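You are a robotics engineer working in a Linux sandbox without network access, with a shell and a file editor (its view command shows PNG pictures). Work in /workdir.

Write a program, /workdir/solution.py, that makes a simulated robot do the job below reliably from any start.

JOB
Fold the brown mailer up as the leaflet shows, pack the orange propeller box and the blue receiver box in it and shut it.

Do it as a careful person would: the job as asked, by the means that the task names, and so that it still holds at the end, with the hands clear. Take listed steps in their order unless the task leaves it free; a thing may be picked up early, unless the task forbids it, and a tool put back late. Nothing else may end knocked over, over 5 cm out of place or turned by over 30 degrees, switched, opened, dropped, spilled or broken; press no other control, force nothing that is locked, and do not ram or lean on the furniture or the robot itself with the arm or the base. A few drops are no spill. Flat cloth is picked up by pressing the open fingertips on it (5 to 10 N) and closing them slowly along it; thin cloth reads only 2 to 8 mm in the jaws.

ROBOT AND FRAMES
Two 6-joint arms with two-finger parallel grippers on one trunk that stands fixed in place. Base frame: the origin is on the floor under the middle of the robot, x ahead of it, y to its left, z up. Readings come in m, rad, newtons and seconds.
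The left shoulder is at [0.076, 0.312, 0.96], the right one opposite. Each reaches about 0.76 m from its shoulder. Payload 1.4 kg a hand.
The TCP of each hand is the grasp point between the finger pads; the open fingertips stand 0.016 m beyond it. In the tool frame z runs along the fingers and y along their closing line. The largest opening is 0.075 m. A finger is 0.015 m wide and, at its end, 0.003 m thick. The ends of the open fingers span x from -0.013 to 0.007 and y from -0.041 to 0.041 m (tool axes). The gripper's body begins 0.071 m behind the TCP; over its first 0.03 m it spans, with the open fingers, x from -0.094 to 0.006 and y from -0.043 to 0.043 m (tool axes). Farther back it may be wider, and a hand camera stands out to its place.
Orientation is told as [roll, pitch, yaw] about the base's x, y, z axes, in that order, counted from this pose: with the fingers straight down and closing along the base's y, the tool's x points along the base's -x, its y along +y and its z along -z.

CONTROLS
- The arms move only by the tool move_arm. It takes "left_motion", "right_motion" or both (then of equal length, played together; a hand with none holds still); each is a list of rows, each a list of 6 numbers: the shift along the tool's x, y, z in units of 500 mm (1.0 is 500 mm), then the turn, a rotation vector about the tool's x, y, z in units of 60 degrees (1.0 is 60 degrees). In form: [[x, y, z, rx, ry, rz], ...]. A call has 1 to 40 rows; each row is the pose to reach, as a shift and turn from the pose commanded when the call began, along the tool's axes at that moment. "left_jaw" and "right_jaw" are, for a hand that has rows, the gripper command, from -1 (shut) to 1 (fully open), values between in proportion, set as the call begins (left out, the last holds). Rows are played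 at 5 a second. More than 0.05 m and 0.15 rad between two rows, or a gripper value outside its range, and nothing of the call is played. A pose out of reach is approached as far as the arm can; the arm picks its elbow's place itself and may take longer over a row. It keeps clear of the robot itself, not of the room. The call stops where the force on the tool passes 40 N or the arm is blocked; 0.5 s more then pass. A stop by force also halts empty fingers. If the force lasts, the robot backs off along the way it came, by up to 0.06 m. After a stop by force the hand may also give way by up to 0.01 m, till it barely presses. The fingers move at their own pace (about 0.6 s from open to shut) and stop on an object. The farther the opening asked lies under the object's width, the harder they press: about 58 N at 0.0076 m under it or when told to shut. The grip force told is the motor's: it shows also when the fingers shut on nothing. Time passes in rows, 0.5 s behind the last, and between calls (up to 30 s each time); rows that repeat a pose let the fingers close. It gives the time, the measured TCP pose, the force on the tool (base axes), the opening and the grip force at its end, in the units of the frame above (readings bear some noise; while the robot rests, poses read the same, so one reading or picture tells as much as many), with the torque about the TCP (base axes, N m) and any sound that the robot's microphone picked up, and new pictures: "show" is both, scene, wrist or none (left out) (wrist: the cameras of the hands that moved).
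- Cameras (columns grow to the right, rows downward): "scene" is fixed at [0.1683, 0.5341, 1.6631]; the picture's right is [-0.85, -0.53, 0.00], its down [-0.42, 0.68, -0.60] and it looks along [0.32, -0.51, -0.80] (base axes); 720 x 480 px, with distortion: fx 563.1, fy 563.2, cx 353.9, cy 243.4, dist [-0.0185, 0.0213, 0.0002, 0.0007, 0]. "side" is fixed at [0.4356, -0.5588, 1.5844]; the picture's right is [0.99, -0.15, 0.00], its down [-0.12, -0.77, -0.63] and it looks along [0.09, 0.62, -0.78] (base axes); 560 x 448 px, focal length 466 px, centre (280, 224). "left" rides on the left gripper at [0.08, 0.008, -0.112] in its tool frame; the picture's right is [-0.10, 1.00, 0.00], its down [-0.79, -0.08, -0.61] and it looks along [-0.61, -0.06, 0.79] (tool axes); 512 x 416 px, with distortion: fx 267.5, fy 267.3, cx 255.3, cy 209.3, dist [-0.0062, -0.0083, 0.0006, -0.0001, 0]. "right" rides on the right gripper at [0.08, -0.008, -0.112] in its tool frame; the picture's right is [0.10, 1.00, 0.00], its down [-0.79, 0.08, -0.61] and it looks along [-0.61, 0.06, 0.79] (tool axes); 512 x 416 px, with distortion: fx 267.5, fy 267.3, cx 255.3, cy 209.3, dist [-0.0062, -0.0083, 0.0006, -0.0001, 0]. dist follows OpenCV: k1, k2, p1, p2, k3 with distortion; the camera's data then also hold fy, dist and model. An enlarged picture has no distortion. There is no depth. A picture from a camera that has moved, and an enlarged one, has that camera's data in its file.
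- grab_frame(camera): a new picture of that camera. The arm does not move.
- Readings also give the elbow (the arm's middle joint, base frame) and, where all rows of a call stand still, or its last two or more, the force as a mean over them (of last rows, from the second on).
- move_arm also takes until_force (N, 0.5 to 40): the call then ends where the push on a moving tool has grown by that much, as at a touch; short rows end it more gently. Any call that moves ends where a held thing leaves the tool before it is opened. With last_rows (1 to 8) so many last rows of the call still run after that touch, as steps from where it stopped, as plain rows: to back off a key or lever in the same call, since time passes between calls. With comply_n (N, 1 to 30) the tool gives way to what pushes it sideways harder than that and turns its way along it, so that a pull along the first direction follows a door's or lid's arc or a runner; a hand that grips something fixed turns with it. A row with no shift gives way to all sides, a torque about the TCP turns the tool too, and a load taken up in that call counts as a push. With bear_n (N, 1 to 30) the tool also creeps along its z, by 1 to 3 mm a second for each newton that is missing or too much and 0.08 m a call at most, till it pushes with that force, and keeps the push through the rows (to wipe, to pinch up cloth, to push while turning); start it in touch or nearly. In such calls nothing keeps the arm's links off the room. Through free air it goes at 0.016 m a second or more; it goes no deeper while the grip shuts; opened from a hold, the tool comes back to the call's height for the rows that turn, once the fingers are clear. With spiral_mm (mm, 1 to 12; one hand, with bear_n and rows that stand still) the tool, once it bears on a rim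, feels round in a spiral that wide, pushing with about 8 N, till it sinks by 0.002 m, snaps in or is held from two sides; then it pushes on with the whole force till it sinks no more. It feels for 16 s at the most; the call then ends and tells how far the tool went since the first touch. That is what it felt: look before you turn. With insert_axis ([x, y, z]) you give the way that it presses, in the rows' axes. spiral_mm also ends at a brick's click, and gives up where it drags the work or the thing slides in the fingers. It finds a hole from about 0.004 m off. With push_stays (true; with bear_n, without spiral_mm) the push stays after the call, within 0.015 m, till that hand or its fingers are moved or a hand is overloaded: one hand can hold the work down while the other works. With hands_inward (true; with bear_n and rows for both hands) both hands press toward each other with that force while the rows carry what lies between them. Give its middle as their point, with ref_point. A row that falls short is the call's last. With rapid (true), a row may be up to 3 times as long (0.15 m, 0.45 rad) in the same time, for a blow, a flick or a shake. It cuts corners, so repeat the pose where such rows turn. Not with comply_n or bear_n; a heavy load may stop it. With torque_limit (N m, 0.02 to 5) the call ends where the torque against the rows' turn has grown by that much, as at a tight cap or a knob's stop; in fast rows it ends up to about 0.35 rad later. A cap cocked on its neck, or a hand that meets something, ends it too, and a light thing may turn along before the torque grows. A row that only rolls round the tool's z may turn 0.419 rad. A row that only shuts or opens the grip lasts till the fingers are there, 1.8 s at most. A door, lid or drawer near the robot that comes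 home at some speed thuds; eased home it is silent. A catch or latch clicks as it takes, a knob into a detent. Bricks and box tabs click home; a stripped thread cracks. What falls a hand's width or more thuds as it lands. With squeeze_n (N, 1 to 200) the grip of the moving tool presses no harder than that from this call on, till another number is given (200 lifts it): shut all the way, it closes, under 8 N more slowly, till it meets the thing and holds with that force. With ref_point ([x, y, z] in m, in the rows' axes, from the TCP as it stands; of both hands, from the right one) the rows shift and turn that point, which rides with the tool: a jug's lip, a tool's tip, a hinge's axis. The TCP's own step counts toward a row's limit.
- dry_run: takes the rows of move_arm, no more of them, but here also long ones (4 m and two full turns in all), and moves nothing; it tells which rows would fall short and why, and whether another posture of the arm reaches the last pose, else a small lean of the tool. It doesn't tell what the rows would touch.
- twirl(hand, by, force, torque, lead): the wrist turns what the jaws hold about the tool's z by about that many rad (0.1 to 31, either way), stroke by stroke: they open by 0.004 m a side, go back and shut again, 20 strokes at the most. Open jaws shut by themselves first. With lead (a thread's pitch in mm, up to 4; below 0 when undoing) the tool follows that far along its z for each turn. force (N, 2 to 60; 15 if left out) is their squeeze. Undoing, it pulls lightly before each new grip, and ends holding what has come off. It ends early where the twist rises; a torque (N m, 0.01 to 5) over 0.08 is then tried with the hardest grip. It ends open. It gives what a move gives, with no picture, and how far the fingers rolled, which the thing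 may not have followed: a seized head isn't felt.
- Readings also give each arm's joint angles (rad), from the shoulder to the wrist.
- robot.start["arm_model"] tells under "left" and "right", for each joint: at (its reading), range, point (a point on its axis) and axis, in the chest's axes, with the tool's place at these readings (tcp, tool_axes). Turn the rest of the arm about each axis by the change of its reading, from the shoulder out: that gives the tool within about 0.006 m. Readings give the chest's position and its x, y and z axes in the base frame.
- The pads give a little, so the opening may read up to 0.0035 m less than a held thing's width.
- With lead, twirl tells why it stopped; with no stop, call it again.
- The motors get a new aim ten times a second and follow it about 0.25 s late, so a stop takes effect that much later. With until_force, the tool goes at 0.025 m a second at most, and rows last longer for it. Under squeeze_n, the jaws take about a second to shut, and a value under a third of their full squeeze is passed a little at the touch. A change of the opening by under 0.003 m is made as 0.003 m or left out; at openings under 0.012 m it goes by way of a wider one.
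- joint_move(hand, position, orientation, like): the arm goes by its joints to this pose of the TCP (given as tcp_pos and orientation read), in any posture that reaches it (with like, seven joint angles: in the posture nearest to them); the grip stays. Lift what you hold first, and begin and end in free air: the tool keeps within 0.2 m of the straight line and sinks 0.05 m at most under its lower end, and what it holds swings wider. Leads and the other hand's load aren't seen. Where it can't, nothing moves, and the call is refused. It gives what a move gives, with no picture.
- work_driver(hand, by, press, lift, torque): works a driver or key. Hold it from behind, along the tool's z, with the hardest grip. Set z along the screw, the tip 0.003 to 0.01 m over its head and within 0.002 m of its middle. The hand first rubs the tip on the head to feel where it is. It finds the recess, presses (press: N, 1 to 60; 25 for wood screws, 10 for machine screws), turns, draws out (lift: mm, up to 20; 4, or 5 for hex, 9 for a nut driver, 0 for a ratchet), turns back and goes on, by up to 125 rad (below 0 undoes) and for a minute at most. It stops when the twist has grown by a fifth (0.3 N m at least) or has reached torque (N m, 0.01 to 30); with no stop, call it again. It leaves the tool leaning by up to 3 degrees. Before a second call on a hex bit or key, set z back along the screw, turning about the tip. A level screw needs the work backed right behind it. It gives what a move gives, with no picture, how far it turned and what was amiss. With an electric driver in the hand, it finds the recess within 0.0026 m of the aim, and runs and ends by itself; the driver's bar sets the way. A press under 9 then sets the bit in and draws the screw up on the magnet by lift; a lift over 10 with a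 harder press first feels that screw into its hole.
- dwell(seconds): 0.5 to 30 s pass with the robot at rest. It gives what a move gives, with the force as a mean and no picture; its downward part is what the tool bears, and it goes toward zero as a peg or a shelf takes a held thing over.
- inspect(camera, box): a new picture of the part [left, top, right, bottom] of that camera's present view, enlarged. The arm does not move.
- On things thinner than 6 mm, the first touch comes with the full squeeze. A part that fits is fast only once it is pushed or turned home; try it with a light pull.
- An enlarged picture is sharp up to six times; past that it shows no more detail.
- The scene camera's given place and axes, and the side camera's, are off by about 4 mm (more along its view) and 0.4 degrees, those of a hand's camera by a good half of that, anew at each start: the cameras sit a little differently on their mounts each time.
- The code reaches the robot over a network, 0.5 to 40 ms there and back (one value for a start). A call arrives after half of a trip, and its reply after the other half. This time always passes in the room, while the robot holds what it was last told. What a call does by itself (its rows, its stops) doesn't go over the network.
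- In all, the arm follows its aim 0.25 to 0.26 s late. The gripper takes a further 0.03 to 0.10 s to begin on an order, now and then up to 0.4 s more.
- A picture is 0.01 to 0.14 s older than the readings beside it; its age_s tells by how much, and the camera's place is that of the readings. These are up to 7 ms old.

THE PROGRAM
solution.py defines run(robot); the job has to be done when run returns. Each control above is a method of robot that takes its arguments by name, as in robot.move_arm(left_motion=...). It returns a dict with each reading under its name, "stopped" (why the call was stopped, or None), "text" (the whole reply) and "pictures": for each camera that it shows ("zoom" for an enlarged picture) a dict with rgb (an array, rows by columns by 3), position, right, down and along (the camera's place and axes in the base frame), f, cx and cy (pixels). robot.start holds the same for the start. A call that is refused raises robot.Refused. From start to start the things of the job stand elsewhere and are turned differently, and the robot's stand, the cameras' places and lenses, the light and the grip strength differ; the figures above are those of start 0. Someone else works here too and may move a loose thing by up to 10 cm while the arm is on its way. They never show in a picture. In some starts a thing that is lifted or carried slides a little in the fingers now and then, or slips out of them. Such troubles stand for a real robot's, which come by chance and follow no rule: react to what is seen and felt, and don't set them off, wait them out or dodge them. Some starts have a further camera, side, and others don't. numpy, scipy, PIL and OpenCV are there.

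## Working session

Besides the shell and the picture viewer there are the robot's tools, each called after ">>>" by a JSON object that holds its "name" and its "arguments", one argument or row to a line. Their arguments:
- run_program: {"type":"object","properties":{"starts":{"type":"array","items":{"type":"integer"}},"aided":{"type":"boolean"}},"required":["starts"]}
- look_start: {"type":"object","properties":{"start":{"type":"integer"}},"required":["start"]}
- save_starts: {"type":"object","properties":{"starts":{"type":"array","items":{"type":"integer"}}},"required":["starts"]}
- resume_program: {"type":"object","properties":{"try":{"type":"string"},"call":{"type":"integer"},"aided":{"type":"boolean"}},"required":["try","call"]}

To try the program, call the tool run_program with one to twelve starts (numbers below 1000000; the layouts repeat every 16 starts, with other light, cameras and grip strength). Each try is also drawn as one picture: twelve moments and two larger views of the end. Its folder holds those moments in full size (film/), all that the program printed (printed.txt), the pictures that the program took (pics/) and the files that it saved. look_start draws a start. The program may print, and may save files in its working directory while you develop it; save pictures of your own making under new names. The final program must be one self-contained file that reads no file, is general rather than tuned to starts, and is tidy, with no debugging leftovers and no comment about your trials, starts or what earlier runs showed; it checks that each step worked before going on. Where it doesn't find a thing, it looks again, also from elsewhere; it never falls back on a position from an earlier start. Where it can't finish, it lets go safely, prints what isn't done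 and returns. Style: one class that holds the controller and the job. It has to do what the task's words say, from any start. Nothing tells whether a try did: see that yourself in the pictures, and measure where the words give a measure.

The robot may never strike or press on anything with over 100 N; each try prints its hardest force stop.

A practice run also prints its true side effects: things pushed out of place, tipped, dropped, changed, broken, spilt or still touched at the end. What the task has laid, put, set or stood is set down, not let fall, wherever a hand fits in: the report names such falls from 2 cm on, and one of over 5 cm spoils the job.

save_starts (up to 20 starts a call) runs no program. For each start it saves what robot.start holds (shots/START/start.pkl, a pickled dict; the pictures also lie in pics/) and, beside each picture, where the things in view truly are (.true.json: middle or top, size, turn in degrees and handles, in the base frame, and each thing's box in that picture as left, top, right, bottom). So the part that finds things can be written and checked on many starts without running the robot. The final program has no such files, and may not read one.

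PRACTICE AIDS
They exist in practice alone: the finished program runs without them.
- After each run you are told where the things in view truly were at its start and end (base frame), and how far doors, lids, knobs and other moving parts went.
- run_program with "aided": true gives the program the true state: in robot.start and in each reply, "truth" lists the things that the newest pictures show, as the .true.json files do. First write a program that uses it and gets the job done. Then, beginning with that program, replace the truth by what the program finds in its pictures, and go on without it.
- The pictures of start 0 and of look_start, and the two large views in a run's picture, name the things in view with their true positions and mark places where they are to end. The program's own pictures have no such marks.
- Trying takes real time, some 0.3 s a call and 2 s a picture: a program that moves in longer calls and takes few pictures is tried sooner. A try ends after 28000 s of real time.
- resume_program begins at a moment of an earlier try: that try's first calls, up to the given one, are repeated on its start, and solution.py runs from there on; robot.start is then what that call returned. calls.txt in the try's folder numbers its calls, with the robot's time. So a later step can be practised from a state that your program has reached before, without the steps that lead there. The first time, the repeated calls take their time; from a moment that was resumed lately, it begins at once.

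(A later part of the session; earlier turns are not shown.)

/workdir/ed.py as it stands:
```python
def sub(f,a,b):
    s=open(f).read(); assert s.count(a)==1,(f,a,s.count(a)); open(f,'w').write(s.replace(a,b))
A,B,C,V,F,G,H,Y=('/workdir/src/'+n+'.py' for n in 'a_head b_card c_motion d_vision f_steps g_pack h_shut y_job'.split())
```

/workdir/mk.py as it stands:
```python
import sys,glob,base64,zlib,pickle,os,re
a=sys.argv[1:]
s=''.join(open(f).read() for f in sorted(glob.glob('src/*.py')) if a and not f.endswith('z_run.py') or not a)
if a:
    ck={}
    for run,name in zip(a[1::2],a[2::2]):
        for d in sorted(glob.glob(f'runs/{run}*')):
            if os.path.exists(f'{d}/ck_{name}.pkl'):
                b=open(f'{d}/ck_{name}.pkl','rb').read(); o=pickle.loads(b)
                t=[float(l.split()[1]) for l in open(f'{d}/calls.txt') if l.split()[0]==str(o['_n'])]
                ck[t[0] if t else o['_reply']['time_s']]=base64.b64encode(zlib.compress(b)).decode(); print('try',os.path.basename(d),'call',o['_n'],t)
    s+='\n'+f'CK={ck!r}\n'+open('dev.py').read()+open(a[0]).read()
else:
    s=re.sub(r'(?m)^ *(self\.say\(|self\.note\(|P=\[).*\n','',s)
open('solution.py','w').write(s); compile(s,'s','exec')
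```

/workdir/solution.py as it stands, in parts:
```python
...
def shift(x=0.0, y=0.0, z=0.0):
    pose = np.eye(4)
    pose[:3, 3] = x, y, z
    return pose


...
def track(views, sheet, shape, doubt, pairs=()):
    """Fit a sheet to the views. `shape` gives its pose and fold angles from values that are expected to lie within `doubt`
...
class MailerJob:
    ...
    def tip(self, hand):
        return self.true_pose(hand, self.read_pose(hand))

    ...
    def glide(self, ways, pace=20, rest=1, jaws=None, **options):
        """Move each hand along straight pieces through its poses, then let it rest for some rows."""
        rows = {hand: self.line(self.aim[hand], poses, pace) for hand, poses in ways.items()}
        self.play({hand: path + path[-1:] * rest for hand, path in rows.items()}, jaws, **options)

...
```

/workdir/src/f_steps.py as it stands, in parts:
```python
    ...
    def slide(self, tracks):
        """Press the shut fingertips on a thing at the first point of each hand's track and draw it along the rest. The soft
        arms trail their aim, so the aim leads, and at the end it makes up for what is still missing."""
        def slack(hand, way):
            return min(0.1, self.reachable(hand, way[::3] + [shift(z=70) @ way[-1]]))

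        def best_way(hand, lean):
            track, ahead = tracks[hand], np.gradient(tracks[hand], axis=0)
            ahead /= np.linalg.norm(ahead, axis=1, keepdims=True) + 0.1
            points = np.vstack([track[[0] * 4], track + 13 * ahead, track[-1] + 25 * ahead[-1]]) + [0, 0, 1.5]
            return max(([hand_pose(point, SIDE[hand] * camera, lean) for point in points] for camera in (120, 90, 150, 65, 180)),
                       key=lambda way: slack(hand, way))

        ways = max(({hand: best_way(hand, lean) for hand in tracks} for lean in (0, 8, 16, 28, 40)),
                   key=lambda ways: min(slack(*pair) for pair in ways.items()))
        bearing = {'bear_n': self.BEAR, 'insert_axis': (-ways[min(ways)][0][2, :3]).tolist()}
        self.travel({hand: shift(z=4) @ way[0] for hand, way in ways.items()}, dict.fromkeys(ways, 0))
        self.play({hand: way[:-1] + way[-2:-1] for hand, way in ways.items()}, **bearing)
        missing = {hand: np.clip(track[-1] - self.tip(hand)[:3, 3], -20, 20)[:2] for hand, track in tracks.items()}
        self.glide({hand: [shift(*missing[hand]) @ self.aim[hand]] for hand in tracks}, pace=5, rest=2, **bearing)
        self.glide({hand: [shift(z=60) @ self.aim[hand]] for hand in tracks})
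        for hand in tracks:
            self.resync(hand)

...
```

```bash
cd /workdir && cat src/y_job.py src/z_run.py src/a_head.py && sed -n 260,420p src/f_steps.py
```

```text
    # ---------------------------------------------------------------- the job

    @staticmethod
    def until(done, trouble, tries=3):
        """Count the tries of a step until its check holds."""
        for attempt in range(tries):
            if done():
                return
            yield attempt
        if not done():
            raise RuntimeError(trouble)

    def prepare(self):
        """Calibrate, and choose the blank's places: crosswise for front and back wall, then with the lid to the far side."""
        for _ in range(3):
            self.find_blank()
            if self.calibrate():
                break
        else:
            raise RuntimeError('the cameras and the arms do not agree')
        middle = np.clip(self.mat[:, 1].mean(), -90, 55)
        lid_side = np.sign(middle + 15 * self.mailer[0, 0])
        place = shift(np.clip(self.mat[0, 0] + 130, 350, 415), lid_side * max(lid_side * middle - 76, -38))
        self.crosswise = place @ turn('z', 90 - 90 * lid_side)
        self.bench = shift(max(405, self.mat[0, 0] + 55), middle) @ turn('z', -90)
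        self.shutting = shift(400, np.clip(middle, -75, -30)) @ turn('z', -93)

    def clear_way(self):
        """Move the boxes aside where they lie within the flat blank's reach."""
        def clearance(name, pose):
            return card.query(apply(pose, BOX_SHEETS[name].points[BOX_SHEETS[name].rows[0]])[:, :2])[0].min()

        def out_of_the_way(name):
            self.locate(name)
            return clearance(name, self.box[name]) > 18

        def merit(spot):
            beside = min(130, np.linalg.norm(spot - self.box[other]))
            outlying = max(0, spot[0, 3] - 520) + max(0, abs(spot[1, 3] - self.mat[:, 1].mean()) - 295)
            across = (spot - self.bench)[1, 3] * (self.box[name] - self.bench)[1, 3] < 0
            way = np.linalg.norm(spot - self.box[name])
            return min(42, clearance(name, spot)) + beside / 2 - outlying / 6 - way / 40 - 100 * across

        places = [*self.places_toward(self.crosswise, [0, 48, 0], 0.999, 12), self.bench]
        card = KDTree(np.vstack([apply(place, points) for place in places for points in (BLANK.points, [[0, 290, 0]])])[:, :2])
        spots = [shift(x, y) for x in np.arange(max(310, self.mat[0, 0] + 45), min(590, self.mat[1, 0] - 40), 15)
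                 for y in np.arange(self.mat[0, 1], self.mat[1, 1], 12)]
        self.locate('blue')
        for name, other in zip(BOXES, reversed(BOXES)):
            for _ in self.until(lambda: out_of_the_way(name), f'the {name} box is in the way', 5):
                self.fetch(name, max(spots, key=merit), range(0, 360, 90 if name == 'blue' else 180), (15, 5, 28, 38))
        self.watch(*SIDE)

    def lift_edge(self, panel, attempt=0):
        """Loosen a flap until a fingertip can get behind its edge; with each attempt that takes more."""
        hand = self.hand_at(panel)
        *manner, out = {'front': (25, 57.2, 15, 24, 90), 'tuck': (0, 52.8, 15, 24, 190)}.get(panel, (-15, 56.1, 20, 30, 130))
        for _ in range(4):
            if self.outline()[list(FLAT).index(panel)][:, 2].max() > 7 + 4 * attempt:
                return
            self.loosen(panel, *manner)
            self.watch(hand, out=out)

    def raise_front(self):
        for attempt in self.until(lambda: self.fold['front'] > 70, 'the front wall is not up', 4):
            if not attempt or not self.placed(self.crosswise, 2.5):
                self.slide_blank(self.crosswise)
            self.lift_edge('front', attempt)
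            self.fold_front()
            self.watch(*SIDE)

    def raise_back(self):
        for attempt in self.until(lambda: self.fold['back'] > 68, 'the back wall is not up', 4):
            self.steer(self.crosswise, 2)
            self.watch(self.hand_at('back'), out=190)
            self.lift_edge('tuck', attempt)
            self.fold_back()
            self.watch(*SIDE, out=100, height=50)

    def fold_ears(self):
        self.steer(self.bench)
        for hand in SIDE:
            self.lift_edge(hand + ' inner')
        for hand in SIDE:
            for wall in ('back', 'front'):
                for _ in self.until(lambda: self.fold[f'{hand} {wall} ear'] > 72, f'the {hand} {wall} ear is not in'):
                    self.hold_floor(OTHER[hand], -20)
                    self.fold_ear(hand, wall)
                    self.watch(hand)

    def raise_sides(self):
        self.steer(self.bench, 3)
        for hand in ('right', 'left'):
            for attempt in self.until(lambda: min(self.fold[hand + ' top'], self.fold[hand + ' outer']) > 22,
                                      f'the {hand} side wall is not up'):
                self.hold_floor(OTHER[hand])
                self.lift_edge(hand + ' inner', attempt)
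                self.raise_side(hand)
                self.watch(hand, out=100)

    def roll_sides(self):
        self.steer(self.bench, 3.5)
        for hand in SIDE:
            for _ in self.until(lambda: self.fold[hand + ' top'] + self.fold[hand + ' inner'] > 165,
                                f'the {hand} wall is not locked', 4):
                self.hold_floor(OTHER[hand])
                for wall in ('front', 'back'):
                    if self.fold[wall] < 83:
                        self.square_wall(hand, wall)
                        self.watch(hand, out=100)
                self.roll_side(hand)
                self.watch(hand, out=100)
        for panel in set(self.doubt) - {'lid', 'tuck', 'left wing', 'right wing'}:
            self.fold[panel] = self.otherwise[panel] = 90.0
            del self.doubt[panel]

    def packed(self, name):
        """Whether a camera sees a good part of the box's top within the mailer's walls."""
        views = self.paint(self.watch(*SIDE), name)
        inside = apply(self.mailer, np.mgrid[-78:79:2, -48:49:2, 18:19].reshape(3, -1).T)
        self.note('packed', name, [4 * np.sum(sample(view.colour * view.free, project(view, inside)) > 0.5) / BOXES[name][:2].prod() for view in views])
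        areas = [4 * np.sum(sample(view.colour * view.free, project(view, inside)) > 0.5) for view in views]
        return max(areas) > 0.25 * BOXES[name][:2].prod()

    def pack(self):
        for name, y, *manner in (('orange', 6, (0, 180), (15, 5, 28, 36)), ('blue', -20, (-90,), (21, 15, 26), 18)):
            for _ in self.until(lambda: self.packed(name), f'the {name} box is not packed', 6):
                self.steer(self.bench, 3)
                self.locate(name)
                hand = self.fetch(name, self.mailer @ shift(0, y, CARD), *manner)
                if hand and name == 'orange':
                    self.push_back(hand)

    def fold_wings(self):
        for hand in ('right', 'left'):
            for _ in self.until(lambda: self.fold[hand + ' wing'] > 82, f'the {hand} wing is not in'):
                self.steer(self.shutting, 1 if hand == 'right' else 2.5)
                self.stand_by(hand, out=90, height=60)
                self.hold_lid(OTHER[hand])
                self.fold_wing(hand)
                self.free_lid(OTHER[hand])
                self.watch(*SIDE, out=90, height=60)

    def fold_tuck(self):
        for _ in self.until(lambda: self.fold['tuck'] > 48, 'the tuck flap is not folded'):
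            self.steer(self.shutting, 2.5)
            self.stand_by('left', out=90, height=60)
            self.hold_lid('right')
            self.bend_tuck('right')
            self.free_lid('right')
            self.watch(*SIDE, out=90, height=60)

    def shut(self):
        for _ in self.until(lambda: self.fold['lid'] > 68, 'the tuck flap is not in'):
            self.steer(self.shutting, 1.3)
            self.stand_by('right', out=130, height=60)
            self.hold('left', self.beside('left', [74, -48, 57], 14, 47), 11)
            self.bow_tuck('right')
            if self.fold['tuck'] > 82 and 20 < self.fingertip_on('right', 'tuck') < 54:
                self.wedge_tuck('right')
            self.draw_back('left')
            self.stand_by('left', out=130, height=60)
            self.sight_lid('right', self.fold['lid'], self.fold['tuck'] + 10, 9)
            for lid in (48, 71):
                if self.fold['tuck'] > 102:
                    self.swing_lid('right', lid)
            if self.fold['lid'] > 62:
                self.lay_lid('right')
            else:
                self.let_go()
                self.expect('lid', 0.6 * self.fold['lid'], 12)
                self.expect('tuck', 62, 12)
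            self.watch(*SIDE)
        for _ in range(3):
            self.press_lid('right')
            self.watch(*SIDE)
            if self.fold['lid'] > 87:
                return
        raise RuntimeError('the lid does not stay shut')

    def recover(self):
        """Find the mailer anew, whatever has become of it."""
        self.doubt = {panel: 20.0 for panel in list(FLAT)[1:] if self.fold[panel] != 90}
        for _ in self.vantages():
            with suppress(InterruptedError):
                self.look(*SIDE, stray=20)
                return self.watch(*SIDE, out=120, height=50)
        raise RuntimeError('the mailer is not to be seen')

    def work_through(self, stage):
        for attempt in range(4):
            try:
                if attempt:
                    self.let_go()
                if attempt and stage != self.prepare:
                    self.recover()
                return stage()
            except (InterruptedError, self.robot.Refused) as cause:
                self.note('interrupted', cause)
                trouble = cause
        raise RuntimeError(trouble)

    def run(self):
        stages = {self.prepare: 'finding the mailer', self.clear_way: 'making room', self.raise_front: 'the front wall',
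                  self.raise_back: 'the back wall', self.fold_ears: 'the ears', self.raise_sides: 'the outer side walls',
                  self.roll_sides: 'the inner side walls', self.pack: 'packing', self.fold_wings: 'the wings',
                  self.fold_tuck: 'the tuck flap', self.shut: 'shutting the lid'}
        try:
            for stage in list(stages):
                self.work_through(stage)
                del stages[stage]
        except RuntimeError as trouble:
            print(f'Stopped, as {trouble}. Not done: {", ".join(stages.values())}.')
            with suppress(InterruptedError, self.robot.Refused):
                self.let_go()
        with suppress(InterruptedError, self.robot.Refused):
            self.park(*SIDE)


def run(robot):
    MailerJob(robot).run()
"""Fold the mailer, pack the two boxes and shut it.

Lengths are in mm and angles in degrees, except joint angles (rad). Poses are 4x4 matrices. The world frame is the
robot's base frame lifted to the table top. The mailer frame lies under the middle of the mailer's floor, with X along
its long side and Y toward the lid. A hand's pose is that of the point between its fingertips.
"""
import re
from contextlib import suppress
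from itertools import product
from types import SimpleNamespace

import cv2
import numpy as np
from scipy.optimize import least_squares
from scipy.spatial import KDTree
from scipy.spatial.distance import cdist
from scipy.spatial.transform import Rotation

SIDE = {'left': 1, 'right': -1}
OTHER = {'left': 'right', 'right': 'left'}
TABLE_HEIGHT = 740.0
CARD = 1.5
MAT_SIZE = np.array([412, 672])
JOINT_RANGE = np.array([[-2.58, 3.02], [-1.54, 2.06], [0.035, 3.05], [-1.536, 1.536], [0.035, 3.107], [-2.06, 2.06]])
PLAN = np.stack(np.meshgrid(np.arange(130, 830, 4), np.arange(-600, 600, 4), indexing='ij'), -1)
SHELF = 172, 155
FINGER_BALLS = np.array([[-2, 2, -7, 8], [-10, 4, -26, 17], [-22, 6, -50, 26], [-55, 8, -72, 26], [-14, 10, -72, 22]])
FINGER_HULL = np.array([[x, y, z] for z, back, thick in ((2, -10, 5), (-30, -34, 12), (-72, -95, 27))
                        for x in (back, 8) for y in (-2, thick)])
FINGER_APEX = np.array([5.0, 38.8, 0])
BODY_BALLS = np.array([[-80, 24, -96, 26], [-14, 24, -94, 24], [-48, 0, -135, 34], [-48, 0, -185, 36], [40, 0, -129, 14],
                       [82, 6, -130, 22]])


def shift(x=0.0, y=0.0, z=0.0):
    pose = np.eye(4)
    pose[:3, 3] = x, y, z
    return pose


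def turn(axis, degrees):
    """Rotation about the axis 'x', 'y' or 'z'."""
    i, j = {'x': (1, 2), 'y': (2, 0), 'z': (0, 1)}[axis]
    pose = np.eye(4)
    pose[i, i] = pose[j, j] = cos(degrees)
    pose[j, i] = sin(degrees)
    pose[i, j] = -pose[j, i]
    return pose


def twist(six):
    """Pose from a shift and a rotation vector in rad."""
    pose = shift(*six[:3])
    pose[:3, :3] = cv2.Rodrigues(np.array(six[3:], float))[0]
    return pose


def untwist(pose):
    return np.r_[pose[:3, 3], Rotation.from_matrix(pose[:3, :3]).as_rotvec()]


def sin(degrees):
    return np.sin(np.radians(degrees))


def cos(degrees):
    return np.cos(np.radians(degrees))


def wrap(degrees, period=360):
    return (degrees + period / 2) % period - period / 2


def heading(vector):
    return np.degrees(np.arctan2(vector[1], vector[0]))


def apply(pose, points):
    return np.asarray(points, float) @ pose[:3, :3].T + pose[:3, 3]


def hand_pose(point, camera, lean=0.0, tilt=0.0):
    """Fingers down at a point, the camera on the side with that heading. The wrist leans toward the camera's side by
    `lean`; `tilt` swings the fingers along their closing line, toward the heading camera + 90."""
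    return shift(*point) @ turn('z', camera) @ turn('x', tilt) @ turn('y', lean) @ turn('x', 180)


inv = np.linalg.inv


        self.expect(wall, self.fold[wall] - 5, 8)

    def raise_side(self, hand):
        """Scoop the side flap up, then pinch it and break its upper crease, so that this crease leads in the roll."""
        crease = self.crease(hand + ' outer')

        def under(angle, radius, beyond):
            return self.ramp(crease, angle, radius, 0, np.interp(angle, [5, 40, 70], [-30, -34, -30]), beyond, 36, 20)

        def pinch(outer, slope, reach=0):
            top = [57 * cos(outer), -8 * crease[0, 1], CARD / 2 + 57 * sin(outer)]
            return self.across(crease, top, slope - 90, 20, reach) @ shift(z=3)

        P=[hand+' '+n for n in ('outer','top','inner','front ear','back ear')]+['front','back']; Z=((-SIDE[hand]*110,0,50),130)
        self.travel({hand: self.across(crease, [123, 0, 3], -30, 20, 18)}, {hand: 36})
        self.move(hand, under(10, 116, 15), pace=5, rest=0)
        self.move(hand, *[under(angle, 116, 15) for angle in range(15, 71, 5)], pinch(62, 62, 16), pace=8)
        self.move(hand, pinch(62, 62), jaw=0, pace=4, rest=4, squeeze_n=20)
        self.move(hand, *[pinch(angle, angle) for angle in range(70, 95, 8)], pace=7, rest=4)
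        self.say('up',hand[0],P,Z)
        self.move(hand, *[pinch(94 - 62 * k, 94 + 10 * k) for k in np.linspace(0, 1, 9)], pace=7, rest=2)
        self.say('bent',hand[0],P[:3],Z)
        self.move(hand, pinch(42, 86), jaw=40, pace=10, squeeze_n=200)
        self.move(hand, self.aim[hand] @ shift(z=-80))
        self.say('raised',hand[0],P,Z)
        for panel, angle in (('outer', 36), ('top', 37), ('inner', 10)):
            self.expect(f'{hand} {panel}', angle, 14)

    def square_wall(self, hand, wall):
        """Take an ear between the fingers and draw its wall upright."""
        ear, sign = f'{hand} {wall} ear', 1 if wall == 'back' else -1

        def pose(angle):
            frame = panel_frames({**self.fold, wall: angle, ear: 88})[ear]
            x, y, z = apply(frame, [-SIDE[hand] * 113, sign * 78, 0])
            return self.beside(hand, [abs(x), y, z], 21 + sign * (angle - 80) / 2, 0)

        first = self.fold[wall]
        self.travel({hand: pose(first) @ shift(z=-45)}, {hand: 34})
        self.move(hand, pose(first), pace=10)
        self.move(hand, jaw=0, rest=5, squeeze_n=8)
        way = [shift(*self.mailer[:3, 1] * -sign * k * 9) @ pose(first + k * (94 - first)) for k in np.linspace(0, 1, 5)]
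        self.move(hand, *way, pace=4, rest=3)
        P=[hand+' '+n for n in ('front ear','back ear')]+['front','back']
        self.move(hand, self.tip(hand), jaw=30, rest=3, squeeze_n=200)
        self.move(hand, self.aim[hand] @ shift(z=-45))
        self.say('levelled','',P,((-SIDE[hand]*80,0,50),110))
        self.expect(wall, 88, 8)

    def roll_side(self, hand):
        """Push the side flap up and over the ears with one finger, close the other on it, and draw its tab down."""
        def on_inner(outer, rolled, radius, out, width, behind=2.0):
            slope, top = outer + rolled, outer + min(90, 0.8 * rolled)
            x = 86 + 57 * cos(outer) + 4.7 * cos(top) + radius * cos(slope) + behind * sin(slope)
            z = CARD / 2 + 57 * sin(outer) + 4.7 * sin(top) + radius * sin(slope) - behind * cos(slope)
            return self.beside(hand, [x, 0, z], 21, out, width / 2)

        P=[hand+' '+n for n in ('outer','top','inner','front ear','back ear')]+['front','back']; Z=((-SIDE[hand]*80,0,50),110)
        outer, rolled = self.fold[hand + ' outer'], self.fold[hand + ' top'] + self.fold[hand + ' inner']
        start = on_inner(outer, rolled, 38, 30, 60, 24)
        self.travel({hand: start @ shift(z=-30)}, {hand: 60})
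        self.move(hand, start, on_inner(outer + 10, rolled + 3, 38, 30, 60, 8), on_inner(72, rolled + 5, 37, 28, 60, 4),
                  on_inner(86, max(50, rolled + 10), 36, 26, 60), on_inner(92, max(65, rolled + 15), 35, 24, 60),
                  on_inner(92, 80, 34, 22, 60), pace=7)
        for rolled, out, width in ((84, 21, 45), (104, 17, 41), (122, 13, 35), (138, 9, 28), (152, 5, 20)):
            self.move(hand, on_inner(91, rolled, 33, out, width), jaw=width, pace=6, rest=0)
        self.move(hand, self.beside(hand, [79, 0, 13], 21, 0), pace=6, rest=0)
        self.move(hand, self.beside(hand, [83, 0, 17], 21, 0), jaw=0, rest=6, squeeze_n=40)
        self.say('shut',hand[0],P,Z)
        clicks, height = self.clicks, self.tip(hand)[2, 3]
        self.move(hand, jaw=0, rest=2, squeeze_n=14)
        for sink in (7, 11, 15, 18):
            if self.clicks == clicks:
                self.move(hand, self.beside(hand, [83, 0, height - sink], 21, 0), pace=3)
                self.say('z%d'%sink,hand[0],P[:3],Z)
        self.move(hand, shift(z=2) @ self.tip(hand), jaw=30, rest=3, squeeze_n=200)
        self.rise(hand, 70)
        self.say('off',hand[0],P,Z)
        for panel, sprung in (('outer', 51), ('top', 55), ('inner', 55)):
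            self.expect(f'{hand} {panel}', 90, 4 if self.clicks > clicks else 16, sprung)
```

```bash
cd /workdir && cat src/g_pack.py src/h_shut.py
```

```text
    # ---------------------------------------------------------------- the two boxes

    def carrying(self, hand, grip, start, goal):
        """The way of a hand that carries a box low over the table to above the goal. Into the mailer it goes from one end,
        having turned well clear of it."""
        stops = [shift(z=24) @ start, shift(z=24) @ goal]
        if np.hypot(*(inv(self.mailer) @ goal)[:2, 3]) < 50:
            side = np.sign((inv(self.mailer) @ start)[0, 3])
            stops[1:] = [shift(*self.mailer[:3, :3] @ [side * x, y, z]) @ goal
                         for x, y, z in ((245, -35, 24), (180, -12, 24), (155, -8, 72), (0, 0, 72))]
        return [stops[0] @ grip, *self.swing(hand, *[stop @ grip for stop in stops])]

    def choose_carry(self, name, goal, cameras, leans):
        """The hand, its grip in the box's frame, and the box's pose, for the easiest carry to the goal."""
        obstacles, choices = self.obstacles([]), []
        for hand, camera, lean, start in product(SIDE, cameras, leans, (self.box[name], self.box[name] @ turn('z', 180))):
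            grip = hand_pose([0, 0, 6], camera, lean)
            slack = self.reachable(hand, [start @ grip, shift(z=45) @ start @ grip, goal @ grip, shift(z=70) @ goal @ grip])
            if slack > 0.03 and self.gap(hand, shift(z=25) @ start @ grip, 75, obstacles) > -5:
                way = self.carrying(hand, grip, start, goal)
                gap = min(*[self.apart(self.balls(hand, pose, 50), obstacles) for pose in way[:-1:2]],
                          *[self.clutter_gap(self.balls(hand, pose @ grip, 75)) for pose in (start, goal)])
                ease = min(slack, 0.15) - 0.02 * leans.index(lean) - len(way) / 800 + min(gap, 5) / 150
                if self.reachable(hand, way[::2]) > 0:
                    choices.append((ease + 1e-4 * SIDE[hand] * start[1, 3], hand, grip, start))
        return max(choices, key=lambda choice: choice[0])[1:] if choices else None

    def down_onto(self, hand, pose, width):
        """The way of the open fingers down over a box. Where they leave it little room, one fingertip goes down first, well
        beside the box, and comes up against it before the other follows."""
        def hooking(side):
            stops = [pose @ shift(y=side * (width / 2 + out)) @ turn('x', side * swing) @ shift(y=-side * 37.5)
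                     for out, swing in ((12, 18), (-2, 18), (-2, 0))]
            return [shift(z=32) @ stops[0], *stops]

        def ease(way):
            return min(0.1, self.reachable(hand, way)) + min(10, self.gap(hand, way[0], 75, self.obstacles([]))) / 200

        return max(hooking(1), hooking(-1), key=ease) if width > 55 else [shift(z=32) @ pose, pose]

    def carry(self, name, hand, grip, start, goal, nudge):
        """Pick a box up, set it down at the goal and nudge it along its Y; or put it back if it does not go down there.
        Tells whether it has arrived."""
        def held():
            return abs(self.opening(hand) - width + 1) < 4

        width, arrived = abs(grip[:2, 1]) @ BOXES[name][:2], False
        way = self.carrying(hand, grip, start, goal)
        self.move(hand, *self.down_onto(hand, start @ grip, width), pace=7, rest=2)
        self.say('at '+name,hand[0],(),(apply(inv(self.mailer),start[:3,3]),130))
        if self.tip(hand)[2, 3] < self.aim[hand][2, 3] + 5:
            self.move(hand, jaw=0, rest=6, squeeze_n=30)
        self.say('gripped '+name,hand[0],(),(apply(inv(self.mailer),start[:3,3]),130))
        if held():
            with suppress(InterruptedError):
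                self.move(hand, *way, pace=25, rest=3)
                self.say('over '+name,hand[0],(),((0,0,50),130))
                if held():
                    self.move(hand, shift(z=-1) @ goal @ grip, pace=8, rest=2)
                    arrived = self.tip(hand)[2, 3] < 30
                if arrived and nudge:
                    self.move(hand, goal @ shift(y=nudge) @ grip, pace=4, rest=2)
            self.say('down '+name,hand[0],(),((0,0,50),130))
            if held() and not arrived:
                nearest = cdist([self.tip(hand)[:3, 3]], [pose[:3, 3] for pose in way]).argmin()
                self.move(hand, *way[nearest::-1], start @ grip, pace=15, rest=2)
        self.move(hand, shift(z=1) @ self.tip(hand), jaw=min(75, max(width, self.opening(hand)) + 8), rest=3, squeeze_n=200)
        self.rise(hand, 80 - self.aim[hand][2, 3])
        return arrived

    def push_back(self, hand):
        """Make room in front of the orange box: spread the fingers between it and the front wall, then push it home."""
        def pose(y, z):
            return shift(*apply(self.mailer, [0, y, z]) - self.aim[hand][:3, 3]) @ self.aim[hand]

        self.move(hand, pose(-22, 60), jaw=0)
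        self.move(hand, pose(-22, 8), pose(-13, 8), pace=7, rest=2)
        self.move(hand, jaw=36, rest=3)
        self.say('spread orange',hand[0],['front'],((0,0,50),130))
        self.move(hand, pose(-7, 8), pace=3, rest=2)
        self.say('pushed orange',hand[0],['front'],((0,0,50),130))
        self.move(hand, pose(-10, 10), pose(-10, 80), jaw=12)

    def fetch(self, name, goal, cameras, leans, nudge=0):
        """Bring a box to the goal. Returns the hand that carried it, or None if the box was only drawn nearer or
        was not where it had been."""
        choice = self.choose_carry(name, goal, cameras, leans)
        if not choice:
            top = self.box[name][:3, 3] + [0, 0, BOXES[name][2]]
            hand = 'left' if top[1] > self.mailer[1, 3] else 'right'
            self.park(OTHER[hand])
            self.slide({hand: np.linspace(top, [np.clip(top[0], 380, 500), self.bench[1, 3] + 270 * SIDE[hand], top[2]], 26)})
            return None
        hand, grip, start = choice
        self.park(OTHER[hand])
        self.travel({hand: shift(z=38) @ start @ grip}, {hand: 75})
        if self.find_box(name, [self.see(hand)]) < 0.08:
            return None
        off = inv(start) @ self.box[name]
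        swing = wrap(heading(off[:, 0]), 180)
        if np.hypot(*off[:2, 3]) > 20 or abs(swing) > 12:
            return None
        return hand if self.carry(name, hand, grip, start @ shift(*off[:2, 3]) @ turn('z', swing), goal, nudge) else None

    # ---------------------------------------------------------------- shutting

    def on_tuck(self, hand, lid, tuck, tilt, along=36):
        point = apply(panel_frames({**self.fold, 'lid': lid, 'tuck': tuck})['tuck'], [-SIDE[hand] * 18, 207.7 + along, 0])
        return self.at(point, 90 + 90 * SIDE[hand], 44, -SIDE[hand] * tilt)

    def hold_lid(self, hand):
        """Pinch the tuck flap, stand the lid nearly upright and bear on it. The open fingers first bring the flap into line
        with themselves by the lid's slack, or the pinch would drag the mailer."""
        lid, tuck = self.fold['lid'], self.fold['tuck']
        tilt = max(np.maximum(np.linspace(min(15, tuck), 15, 4), lid + tuck),
                   key=lambda tilt: min(0.15, self.reachable(hand, [shift(z=40) @ self.on_tuck(hand, lid, tuck, tilt)])))
        start = self.on_tuck(hand, lid, tuck, tilt)
        self.travel({hand: shift(z=40) @ start}, {hand: 50})
        self.move(hand, start, self.on_tuck(hand, tilt - tuck, tuck, tilt), pace=10)
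        self.move(hand, jaw=0, rest=6, squeeze_n=50)
        self.say('pinched',hand[0],['lid','tuck'],((0,60,110),130))
        steps = np.linspace([tilt - tuck, tilt], [-4, max(28, tilt)], 5)
        self.move(hand, *[shift(z=-2.5) @ self.on_tuck(hand, lid, tilt - lid, tilt) for lid, tilt in steps], pace=6)
        self.say('stood',hand[0],['lid','tuck'],((0,60,110),130))
        self.press(hand, 9, 12)
        self.say('borne',hand[0],['lid','tuck'],((0,60,110),130))
        self.expect('lid', -6, 8)
        self.expect('tuck', max(28, tilt) + 8, 10)
        self.look(OTHER[hand])

    def fold_wing(self, hand):
        """Sweep a wing so far in that it springs back no farther than square, or it would land on the side wall."""
        wing, last = hand + ' wing', 157

        def pose(angle, behind=6):
            x, y, z = apply(panel_frames({**self.fold, wing: angle})[wing], [-SIDE[hand] * 116, 165, -behind])
            return self.beside(hand, [abs(x), y, z], np.interp(angle, [0, 70, 150], [14, 28, 32]), 48)

        first = self.fold[wing] - 3
        start = pose(first, 22)
        self.travel({hand: start @ shift(z=-40)}, {hand: 0})
        P=[wing,'lid','tuck']; Z=((0,60,110),130)
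        self.move(hand, start, *map(pose, np.linspace(first, last, 18)), pace=8, rest=2)
        self.robot.dwell(seconds=8)
        self.move(hand, *map(pose, np.linspace(last, 60, 10)), pose(60) @ shift(z=-50), pace=10)
        self.say('wing off','',P,Z)
        self.expect(wing, 88, 35)

    def free_lid(self, hand):
        self.move(hand, shift(z=1) @ self.tip(hand), jaw=50, rest=4, squeeze_n=200)
        self.move(hand, shift(z=15) @ self.aim[hand] @ shift(z=-40))
        self.expect('lid', min(-17, self.fold['lid']), 9)
        self.expect('tuck', self.fold['tuck'], 12)

    def bend_tuck(self, hand):
        """Turn the pinched tuck flap down against the lid."""
        lid, tilt = self.fold['lid'], self.fold['lid'] + self.fold['tuck']
        steps = [(lid + k * (-25 - lid), tilt + k * (72 - tilt)) for k in np.linspace(0, 1, 12)]
        self.move(hand, *[shift(z=-4) @ self.on_tuck(hand, lid, tilt - lid, tilt) for lid, tilt in steps], pace=7)
        self.say('bent',hand[0],['lid','tuck'],((0,60,110),130))
        self.robot.dwell(seconds=5)
        self.move(hand, *[shift(z=-2) @ self.on_tuck(hand, -22, tilt + 22, tilt) for tilt in (66, 58, 50, 42)], pace=7)
        self.expect('lid', -23, 8)
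        self.expect('tuck', 56, 12)

    def astride(self, hand, along, lid, tuck, tilt, width, clear=2.5):
        """A hand whose fingers straddle the tuck flap's crease. The front fingertip is on the flap, `along` from the crease,
        or, where that is negative, the rear one is on the lid."""
        frame = panel_frames({**self.fold, 'lid': lid, 'tuck': tuck})['tuck' if along > 0 else 'lid']
        middle = apply(frame, [0, 207.7 + along, -clear]) + np.sign(along) * width / 2 * np.array([0, cos(tilt), sin(tilt)])
        return self.at(middle, 90 + 90 * SIDE[hand], 19, -SIDE[hand] * tilt)

    def bow_tuck(self, hand):
        """Bow the tuck flap down under the front fingertip. The lid leans forward meanwhile as far as its spring lets it."""
        P=['lid','tuck']; Z=((0,20,90),130)
        lid, tuck = self.fold['lid'], self.fold['tuck']
        start = self.astride(hand, 43, lid, tuck, 15, 60, 14)
        keys = np.maximum([[lid, tuck, 15], [10, 60, 12], [22, 76, 6], [27, 92, -2], [26, 106, -10]], [lid, tuck, -10])
        self.travel({hand: shift(z=20) @ start}, {hand: 60})
        way = [self.astride(hand, 43, *angles, 60) for pair in zip(keys, keys[1:]) for angles in np.linspace(*pair, 5)]
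        self.move(hand, start, *way, pace=7, rest=2)
        self.say('bow',hand[0],P,Z)
        self.sight_lid(hand, keys[-1, 0] + 2, 102, 10)

    def wedge_tuck(self, hand, goal=116):
        """Take the bowed flap and the lid between the fingers as a wedge. The flap is bent no farther than it must be to pass
        the front wall, for only its spring keeps the lid shut."""
        P=['lid','tuck']; Z=((0,20,90),130)
        lid, tuck, along = self.fold['lid'], self.fold['tuck'], self.fingertip_on(hand, 'tuck')
        self.say('along %.0f'%along)
        offset = shift(*self.aim[hand][:3, 3] - self.astride(hand, along, lid, tuck, -10, 60)[:3, 3])
        for angle, jaw in np.linspace([tuck, 60], [goal, along * sin(goal) / sin(60) + 3], 5)[1:]:
            self.move(hand, offset @ self.astride(hand, along, lid - 2, angle, -10, jaw), jaw=jaw, pace=5)
        self.say('wedged',hand[0],P,Z)

    def sight_lid(self, hand, lid, tuck, doubt):
        self.expect('lid', lid, doubt)
        self.expect('tuck', tuck, doubt)
        self.look(OTHER[hand])

    def fingertip_on(self, hand, panel):
        """How far beyond the tuck flap's crease the front fingertip lies on the flap, or the rear one on the lid."""
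        finger = [0, SIDE[hand] * self.opening(hand) / (2 if panel == 'lid' else -2), 0]
        return apply(inv(self.mailer @ panel_frames(self.fold)[panel]) @ self.tip(hand), finger)[1] - 207.7

    def swing_lid(self, hand, last):
        """Swing the wedged lid about its crease. The wedge tends to creep out of the fingers, so they take it up first."""
        def lid_at(angle):
            return self.mailer @ panel_frames({**self.fold, 'lid': angle})['lid']

        P=['lid','tuck']; Z=((0,20,90),130)
        first, tuck = self.fold['lid'], self.fold['tuck']
        if tuck < 111:
            self.move(hand, jaw=self.opening(hand) - 3 - (111 - tuck) / 2, rest=2)
        grip = inv(lid_at(first)) @ self.aim[hand]
        self.move(hand, *[lid_at(lid) @ shift(y=(first - lid) / 25) @ grip for lid in np.linspace(first, last, 6)], pace=6, rest=2)
        self.say('swung',hand[0],P,Z)
        self.sight_lid(hand, last - 2, max(112, tuck - 4), 8)

    def lay_lid(self, hand):
        """Let the tuck flap go behind the front wall, and lay the lid down with the rear fingertip."""
        P=['lid','tuck']; Z=((0,20,90),130)
        along, width = self.fingertip_on(hand, 'lid'), self.opening(hand)
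        for lid, tilt, wider in ((73, 28, 6), (78, 14, 16), (84, 4, 24), (88, 0, 24)):
            self.move(hand, self.astride(hand, along, lid, 0, tilt, width + wider, 4), jaw=width + wider, pace=6)
            self.say(lid,hand[0],P,Z)
        self.press(hand, 8, 14)
        self.say('flush',hand[0],P,Z)
        self.rise(hand, 45)
        self.say('laid',hand[0],P,Z)
        self.expect('lid', 87, 10, 50)
        self.expect('tuck', 92, 8, 68)

    def press_lid(self, hand):
        P=['lid','tuck']; Z=((0,20,90),130)
        poses = [self.astride(hand, -18, lid, 0, 0, 0) for lid in np.linspace(self.fold['lid'] - 8, 88, 5)]
        self.travel({hand: shift(z=15) @ poses[0]}, {hand: 0})
        self.move(hand, *poses, pace=5)
        self.press(hand, 11, 12)
        self.say('pressed',hand[0],P,Z)
        self.robot.dwell(seconds=10)
        self.rise(hand, 40)
        self.say('off',hand[0],P,Z)
        self.expect('lid', 90, 6, 79)
        self.expect('tuck', 89, 4, 98)
```

```bash
cd /workdir && cat > /tmp/e.py <<'EOF'
from ed import *
sub(F,"'bear_n': self.BEAR,","'bear_n': 6,")
sub(F,"""        self.glide({hand: [shift(z=60) @ self.aim[hand]] for hand in tracks})
        for hand in tracks:
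""","""        for lift in (60, 30, 30):
            if min(self.tip(hand)[2, 3] - track[-1, 2] for hand, track in tracks.items()) < 18:
                self.glide({hand: [shift(z=lift) @ self.aim[hand]] for hand in tracks})
        for hand in tracks:
""")
EOF
PYTHONPATH=. python /tmp/e.py && python mk.py && python lint.py; wc solution.py; cp solution.py final_099.py; cp -r src old/src_099; cat src/d_vision.py
```

```text
unused def __init__
 1601 10622 89761 solution.py

    # ---------------------------------------------------------------- seeing

    def camera_pose(self, camera, given):
        if camera in SIDE:
            given = self.true_pose(camera, given @ inv(self.seat[camera])) @ self.seat[camera]
        return given @ twist(self.skew[camera])

    def mask_arms(self, camera, view):
        view.camera, view.pose, view.free = camera, self.camera_pose(camera, view.given), np.ones_like(view.light)
        for hand in SIDE:
            pose, width = self.tip(hand), self.opening(hand)
            if hand == camera:
                view.free[int(0.72 * len(view.free)):] = 0
                for side in (1, -1):
                    corners = project(view, apply(pose, (FINGER_HULL + [0, width / 2, 0]) * [1, side, 1]))
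                    cv2.fillConvexPoly(view.free, cv2.convexHull(corners.astype(np.int32)), 0)
                continue
            balls = np.vstack([self.balls(hand, pose, width), self.upper_arm(hand, pose)])
            depths = (balls[:, :3] - view.pose[:3, 3]) @ view.pose[:3, 2]
            for pixel, radius, depth in zip(project(view, balls[:, :3]), balls[:, 3] + 9, depths):
                if depth > radius:
                    cv2.circle(view.free, pixel.astype(int).tolist(), int(radius * view.focal[0] / depth), 0, -1)
        return view

    def outline(self):
        frames = panel_frames(self.fold).values()
        return [apply(self.mailer @ frame, BLANK.points[row[::2]]) for frame, row in zip(frames, BLANK.rows)]

    def in_sight(self, camera):
        """The share of the mailer that no arm hides from a fixed camera."""
        view = self.mask_arms(camera, self.fixed[camera])
        return sample(view.free, project(view, np.vstack(self.outline()))).mean()

    def see(self, camera, margin=None):
        """A new view. With a margin, that of a fixed camera is enlarged to the mailer and so much around it."""
        if margin and camera in self.fixed:
            view, points = self.fixed[camera], np.vstack(self.outline())
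            pixels = np.vstack([project(view, points + margin * step) for step in np.vstack([np.eye(3), -np.eye(3)])])
            box = np.clip([pixels.min(0), pixels.max(0)], 0, view.free.shape[::-1]).astype(int)
            if np.ptp(box, axis=0).min() > 40:
                reply = self.robot.inspect(camera=camera, box=box.ravel().tolist())
                return self.mask_arms(camera, make_view(reply['pictures']['zoom']))
        return self.mask_arms(camera, make_view(self.robot.grab_frame(camera=camera)['pictures'][camera]))

    def paint(self, views, thing):
        """Prepare the views for tracking a thing. The wood around the mat has the colour of the card, so it tells nothing."""
        for view in views:
            view.colour = view.match = colour_of(thing, view)
            if thing == 'mailer':
                behind = on_table(view, np.dstack(np.indices(view.free.shape)[::-1]))[..., :2]
                on_mat = ((behind > self.mat[0] + 8) & (behind < self.mat[1] - 8)).all(-1)
                view.match = np.where(on_mat, view.colour, np.minimum(view.colour, 0))
            else:
                size = int(8 * view.focal[0] / view.pose[2, 3]) | 1
                view.colour = view.match = cv2.morphologyEx(view.colour, cv2.MORPH_CLOSE, np.ones((size, size)))
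        return views

    def vantages(self):
        """Bring the hands to one place after another from which the table can be seen."""
        for x, y, camera in ((300, 330, 150), (390, 190, 170), (330, 400, 180), (420, 260, 120)):
            goals = {hand: hand_pose([x, y * side, 165], camera * side, 14) for hand, side in SIDE.items()}
            self.travel(goals, dict.fromkeys(SIDE, 75))
            yield

    def find_mat(self, views):
        """Find the rectangle of the mat's size that is bluest just within its edge and least so around it."""
        blue, cells = plan(views, lambda view: colour_of('mat', view)), MAT_SIZE[::-1] // 4
        inner, whole, outer = (cv2.boxFilter(blue, -1, (cells + grow).tolist(), normalize=False, borderType=cv2.BORDER_CONSTANT)
                               for grow in (-8, 0, 8))
        _, contrast, _, (column, row) = cv2.minMaxLoc((2 * whole - inner - outer) / (8 * cells.sum()))
        self.mat = PLAN[row, column] + np.outer([-0.5, 0.5], MAT_SIZE)
        return contrast > 0.5

    def find_blank(self):
        """Find the mat and the flat blank with the fixed cameras."""
        views = []
        for _ in self.vantages():
            views += [self.see(camera) for camera in self.fixed]
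            if self.find_mat(views):
                self.mailer, score = search(plan(self.paint(views, 'mailer'), lambda view: view.match), BLANK.chart >= 0, 16, 4)
                if score > 0.5:
                    self.seen_at = self.mailer
                    return
        raise RuntimeError('the flat mailer is not to be seen')

    def find_box(self, name, views):
        """Look for a box in each view, and try what each suggests against them all. Returns the share of its outline that
        was found."""
        def suggestion(view):
            image = plan([view], lambda view: view.match, height)
            image[((PLAN < self.mat[0] - 100) | (PLAN > self.mat[1] + 100)).any(-1)] = -1
            return search(image, sheet.chart == 0, 12, 10)

        def fit(guess):
            def shape(values):
                return guess @ shift(*values[:2], height - CARD) @ turn('z', values[2]), dict.fromkeys(sheet.parents, -90)

            result = track(views, sheet, shape, np.array([8, 8, 8.0]))
            result.pose = shift(z=CARD - height) @ shape(result.values)[0]
            return result

        sheet, height = BOX_SHEETS[name], BOXES[name][2]
        guesses = [guess for guess, score in map(suggestion, self.paint(views, name)) if score > 0.33]
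        if not guesses:
            return 0
        best = max((fit(guess @ turn('z', swing)) for guess in guesses for swing in (0, 90)), key=lambda result: result.score)
        self.box[name] = best.pose
        self.note('box', name, best.score, best.found)
        return best.found

    def locate(self, name):
        if not any(self.find_box(name, [self.see(camera) for camera in self.skew]) > 0.17 for _ in self.vantages()):
            raise RuntimeError(f'the {name} box is not to be seen')

    def expect(self, panel, angle, doubt, failed=None):
        """Note the angle that a step should have left a crease at, and the angle if it has failed."""
        self.fold[panel], self.doubt[panel] = angle, doubt
        if failed is not None:
            self.otherwise[panel] = failed

    def fit_mailer(self, views, pose, fold, stray, doubts):
        def shape(values):
            loose = {panel: fold[panel] + value for panel, value in zip(doubts, values[3:])}
            return pose @ shift(*values[:2]) @ turn('z', values[2]), {**fold, **loose}

        index = {panel: 3 + number for number, panel in enumerate(doubts)}
        pairs = [(index[BLANK.parents[panel]], index[panel]) for panel in index
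                 if BLANK.parents[panel] in index and not panel.endswith(('ear', 'wing'))]
        fit = track(views, BLANK, shape, np.array([stray, stray, stray / 2.5, *doubts.values()]), pairs)
        fit.pose, fit.fold = shape(fit.values)
        return fit

    def look(self, *hands, stray=8):
        """Measure the mailer's pose and its loose creases with the fixed cameras and those of these hands."""
        def best(poses, stray):
            fits = [self.fit_mailer(views, pose, fold, stray, self.doubt) for pose in poses for fold in folds]
            return max(fits, key=lambda fit: fit.score)

        def take_views(margin):
            return self.paint([self.see(camera, margin) for camera in (*hands, *self.fixed)
                               if camera in SIDE or self.in_sight(camera) > 0.2], 'mailer')

        twofold = max(abs(self.fold[panel] - self.otherwise[panel]) for panel in FLAT) > 6
        folds = [self.fold, self.otherwise] if twofold else [self.fold]
        views = take_views(3 * stray + 10)
        fit = best([self.mailer], stray)
        self.note('look', views, stray, fit)
        if fit.found < 0.38 or np.hypot(*fit.values[:2]) > 2.5 * stray:
            views = take_views(150)
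            self.mailer = best([self.mailer, self.seen_at], 45).pose
            views = take_views(40)
            fit = best([self.mailer, fit.pose], 8)
            self.note('look', views, 45, fit)
        if fit.found < 0.3:
            raise InterruptedError('the mailer is not to be seen')
        self.mailer = self.seen_at = fit.pose
        self.fold, self.otherwise, self.doubt = fit.fold, dict(fit.fold), dict.fromkeys(self.doubt, 4.0)
        return views

    def stand_by(self, *hands, out=60, height=30):
        """Bring the hands to their own sides of the mailer, where their cameras see it."""
        x, y = max(350, self.mailer[0, 3]), self.mailer[1, 3]
        goals = {hand: hand_pose([x, y + out * SIDE[hand], height], 180, 15, 38 * SIDE[hand]) @ shift(25, 0, -150)
                 for hand in hands}
        self.travel(goals, dict.fromkeys(hands, 75))

    def watch(self, *hands, stray=8, **place):
        self.stand_by(*hands, **place)
        return self.look(*hands, stray=stray)

    # ---------------------------------------------------------------- calibration

    def viewpoints(self, hand, count):
        """Poses from which a hand's camera sees the blank, with the joints spread as widely as they can be."""
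        side, middle, obstacles = SIDE[hand], apply(self.mailer, [0, 48, 0]), self.obstacles([OTHER[hand]])
        poses = [hand_pose(middle + [x, y * side, 0], camera * side, lean, tilt) @ shift(25, 0, -back)
                 for x, y, back in ((-70, 0, 150), (-10, 70, 130), (-10, -20, 170)) for camera in range(60, 241, 30)
                 for lean in (-12, 12, 38) for tilt in (-42, -20, 0, 20, 42)]
        poses = [pose for pose in poses if self.solve(hand, pose)[1] > 0.15 and self.gap(hand, pose, 75, obstacles) > 40]
        joints = np.array([self.solve(hand, pose)[0] for pose in poses]) * [2, 1.5, 1.5, 1, 1, 0.6]
        chosen = [joints[:, 5].argmin()]
        while len(chosen) < count:
            chosen.append(cdist(joints, joints[chosen]).min(1).argmax())
        return [poses[index] for index in sorted(chosen, key=lambda index: joints[index, 5])]

    def sight_blank(self, view):
        """The flat blank's pose before a camera, and the weights of that measurement; None if it is not clearly seen."""
        def shape(values):
            return self.mailer @ twist(values / scale), FLAT

        scale = np.repeat([1, 180 / np.pi], 3)
        fit = track(self.paint([view], 'mailer'), BLANK, shape, np.array([20, 20, 14, 2.5, 2.5, 4]))
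        spread = (inv(fit.information) + np.diag(np.repeat([0.5, 0.15], 3) ** 2)) / np.outer(scale, scale)
        self.note('sight', view, fit.found, fit.values)
        return (view, inv(view.pose) @ shape(fit.values)[0], inv(np.linalg.cholesky(spread))) if fit.found > 0.35 else None

    def adjust(self, sights, apexes):
        """Fit the errors of both arms and all cameras to the sights of the blank. Returns the share that agrees."""
        def take_on(values):
            values = values * doubt
            self.mailer = blank @ shift(*values[:2]) @ turn('z', values[2])
            self.error = dict(zip(SIDE, values[3:51].reshape(2, 24)))
            self.skew = dict(zip(self.skew, values[51:].reshape(-1, 6)))

        def misses(values):
            take_on(values)
            poses = [weights @ untwist(inv(self.camera_pose(view.camera, view.given) @ seen) @ self.mailer)
                     for view, seen, weights in sights]
            tips = [apply(inv(self.seat[hand] @ twist(self.skew[hand])), FINGER_APEX * [[1, -1, 1], [1, 1, 1]]) for hand in apexes]
            fingers = [tip[:, :2] / tip[:, 2:] - rays for tip, rays in zip(tips, apexes.values())]
            return np.r_[np.ravel(poses), np.ravel(fingers) / 0.002, values]

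        arm = np.repeat([0.05, 0.01, 1.0, 0.005, 10, 0.02], [6, 6, 3, 3, 3, 3])
        cameras = [np.repeat([2.3, 0.0045] if camera in SIDE else [5, 0.008], 3) for camera in self.skew]
        blank, doubt = self.mailer, np.concatenate([[15, 15, 3], arm, arm, *cameras])
        values = np.zeros(len(doubt))
        for loss in ('soft_l1', 'cauchy'):
            values = least_squares(misses, values, loss=loss, f_scale=2.5, max_nfev=8).x
        return np.mean(np.linalg.norm(misses(values)[:6 * len(sights)].reshape(-1, 6), axis=1) < 7)

    def calibrate(self):
        """Measure the arms and the cameras against the flat blank. Tells whether the measurements agree."""
        sights, apexes, clearest = [], {}, dict.fromkeys(self.fixed, 0.3)
        for hand in SIDE:
            self.park(OTHER[hand])
            views = []
            for pose in self.viewpoints(hand, 11):
                self.travel({hand: pose}, {hand: 75})
                views.append(self.see(hand))
                for camera in self.fixed:
                    if self.in_sight(camera) > clearest[camera] + 0.15:
                        clearest[camera] = self.in_sight(camera)
                        sights.append(self.sight_blank(self.see(camera, 45)))
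            sights += map(self.sight_blank, views)
            view, backdrop = views[-1], np.percentile([np.exp(view.light) for view in views], 75, axis=0)
            guesses = project(view, apply(self.tip(hand), FINGER_APEX * [[1, -1, 1], [1, 1, 1]]))
            apexes[hand] = (np.array([finger_apex(backdrop, guess) for guess in guesses]) - view.centre) / view.focal
        sights = [sight for sight in sights if sight]
        self.note('cal', sights, apexes)
        agreeing = self.adjust(sights, apexes)
        self.aim = {hand: self.true_pose(hand, self.command[hand]) for hand in SIDE}
        return agreeing > 0.8 and min(sum(view.camera == hand for view, *_ in sights) for hand in SIDE) >= 7
```

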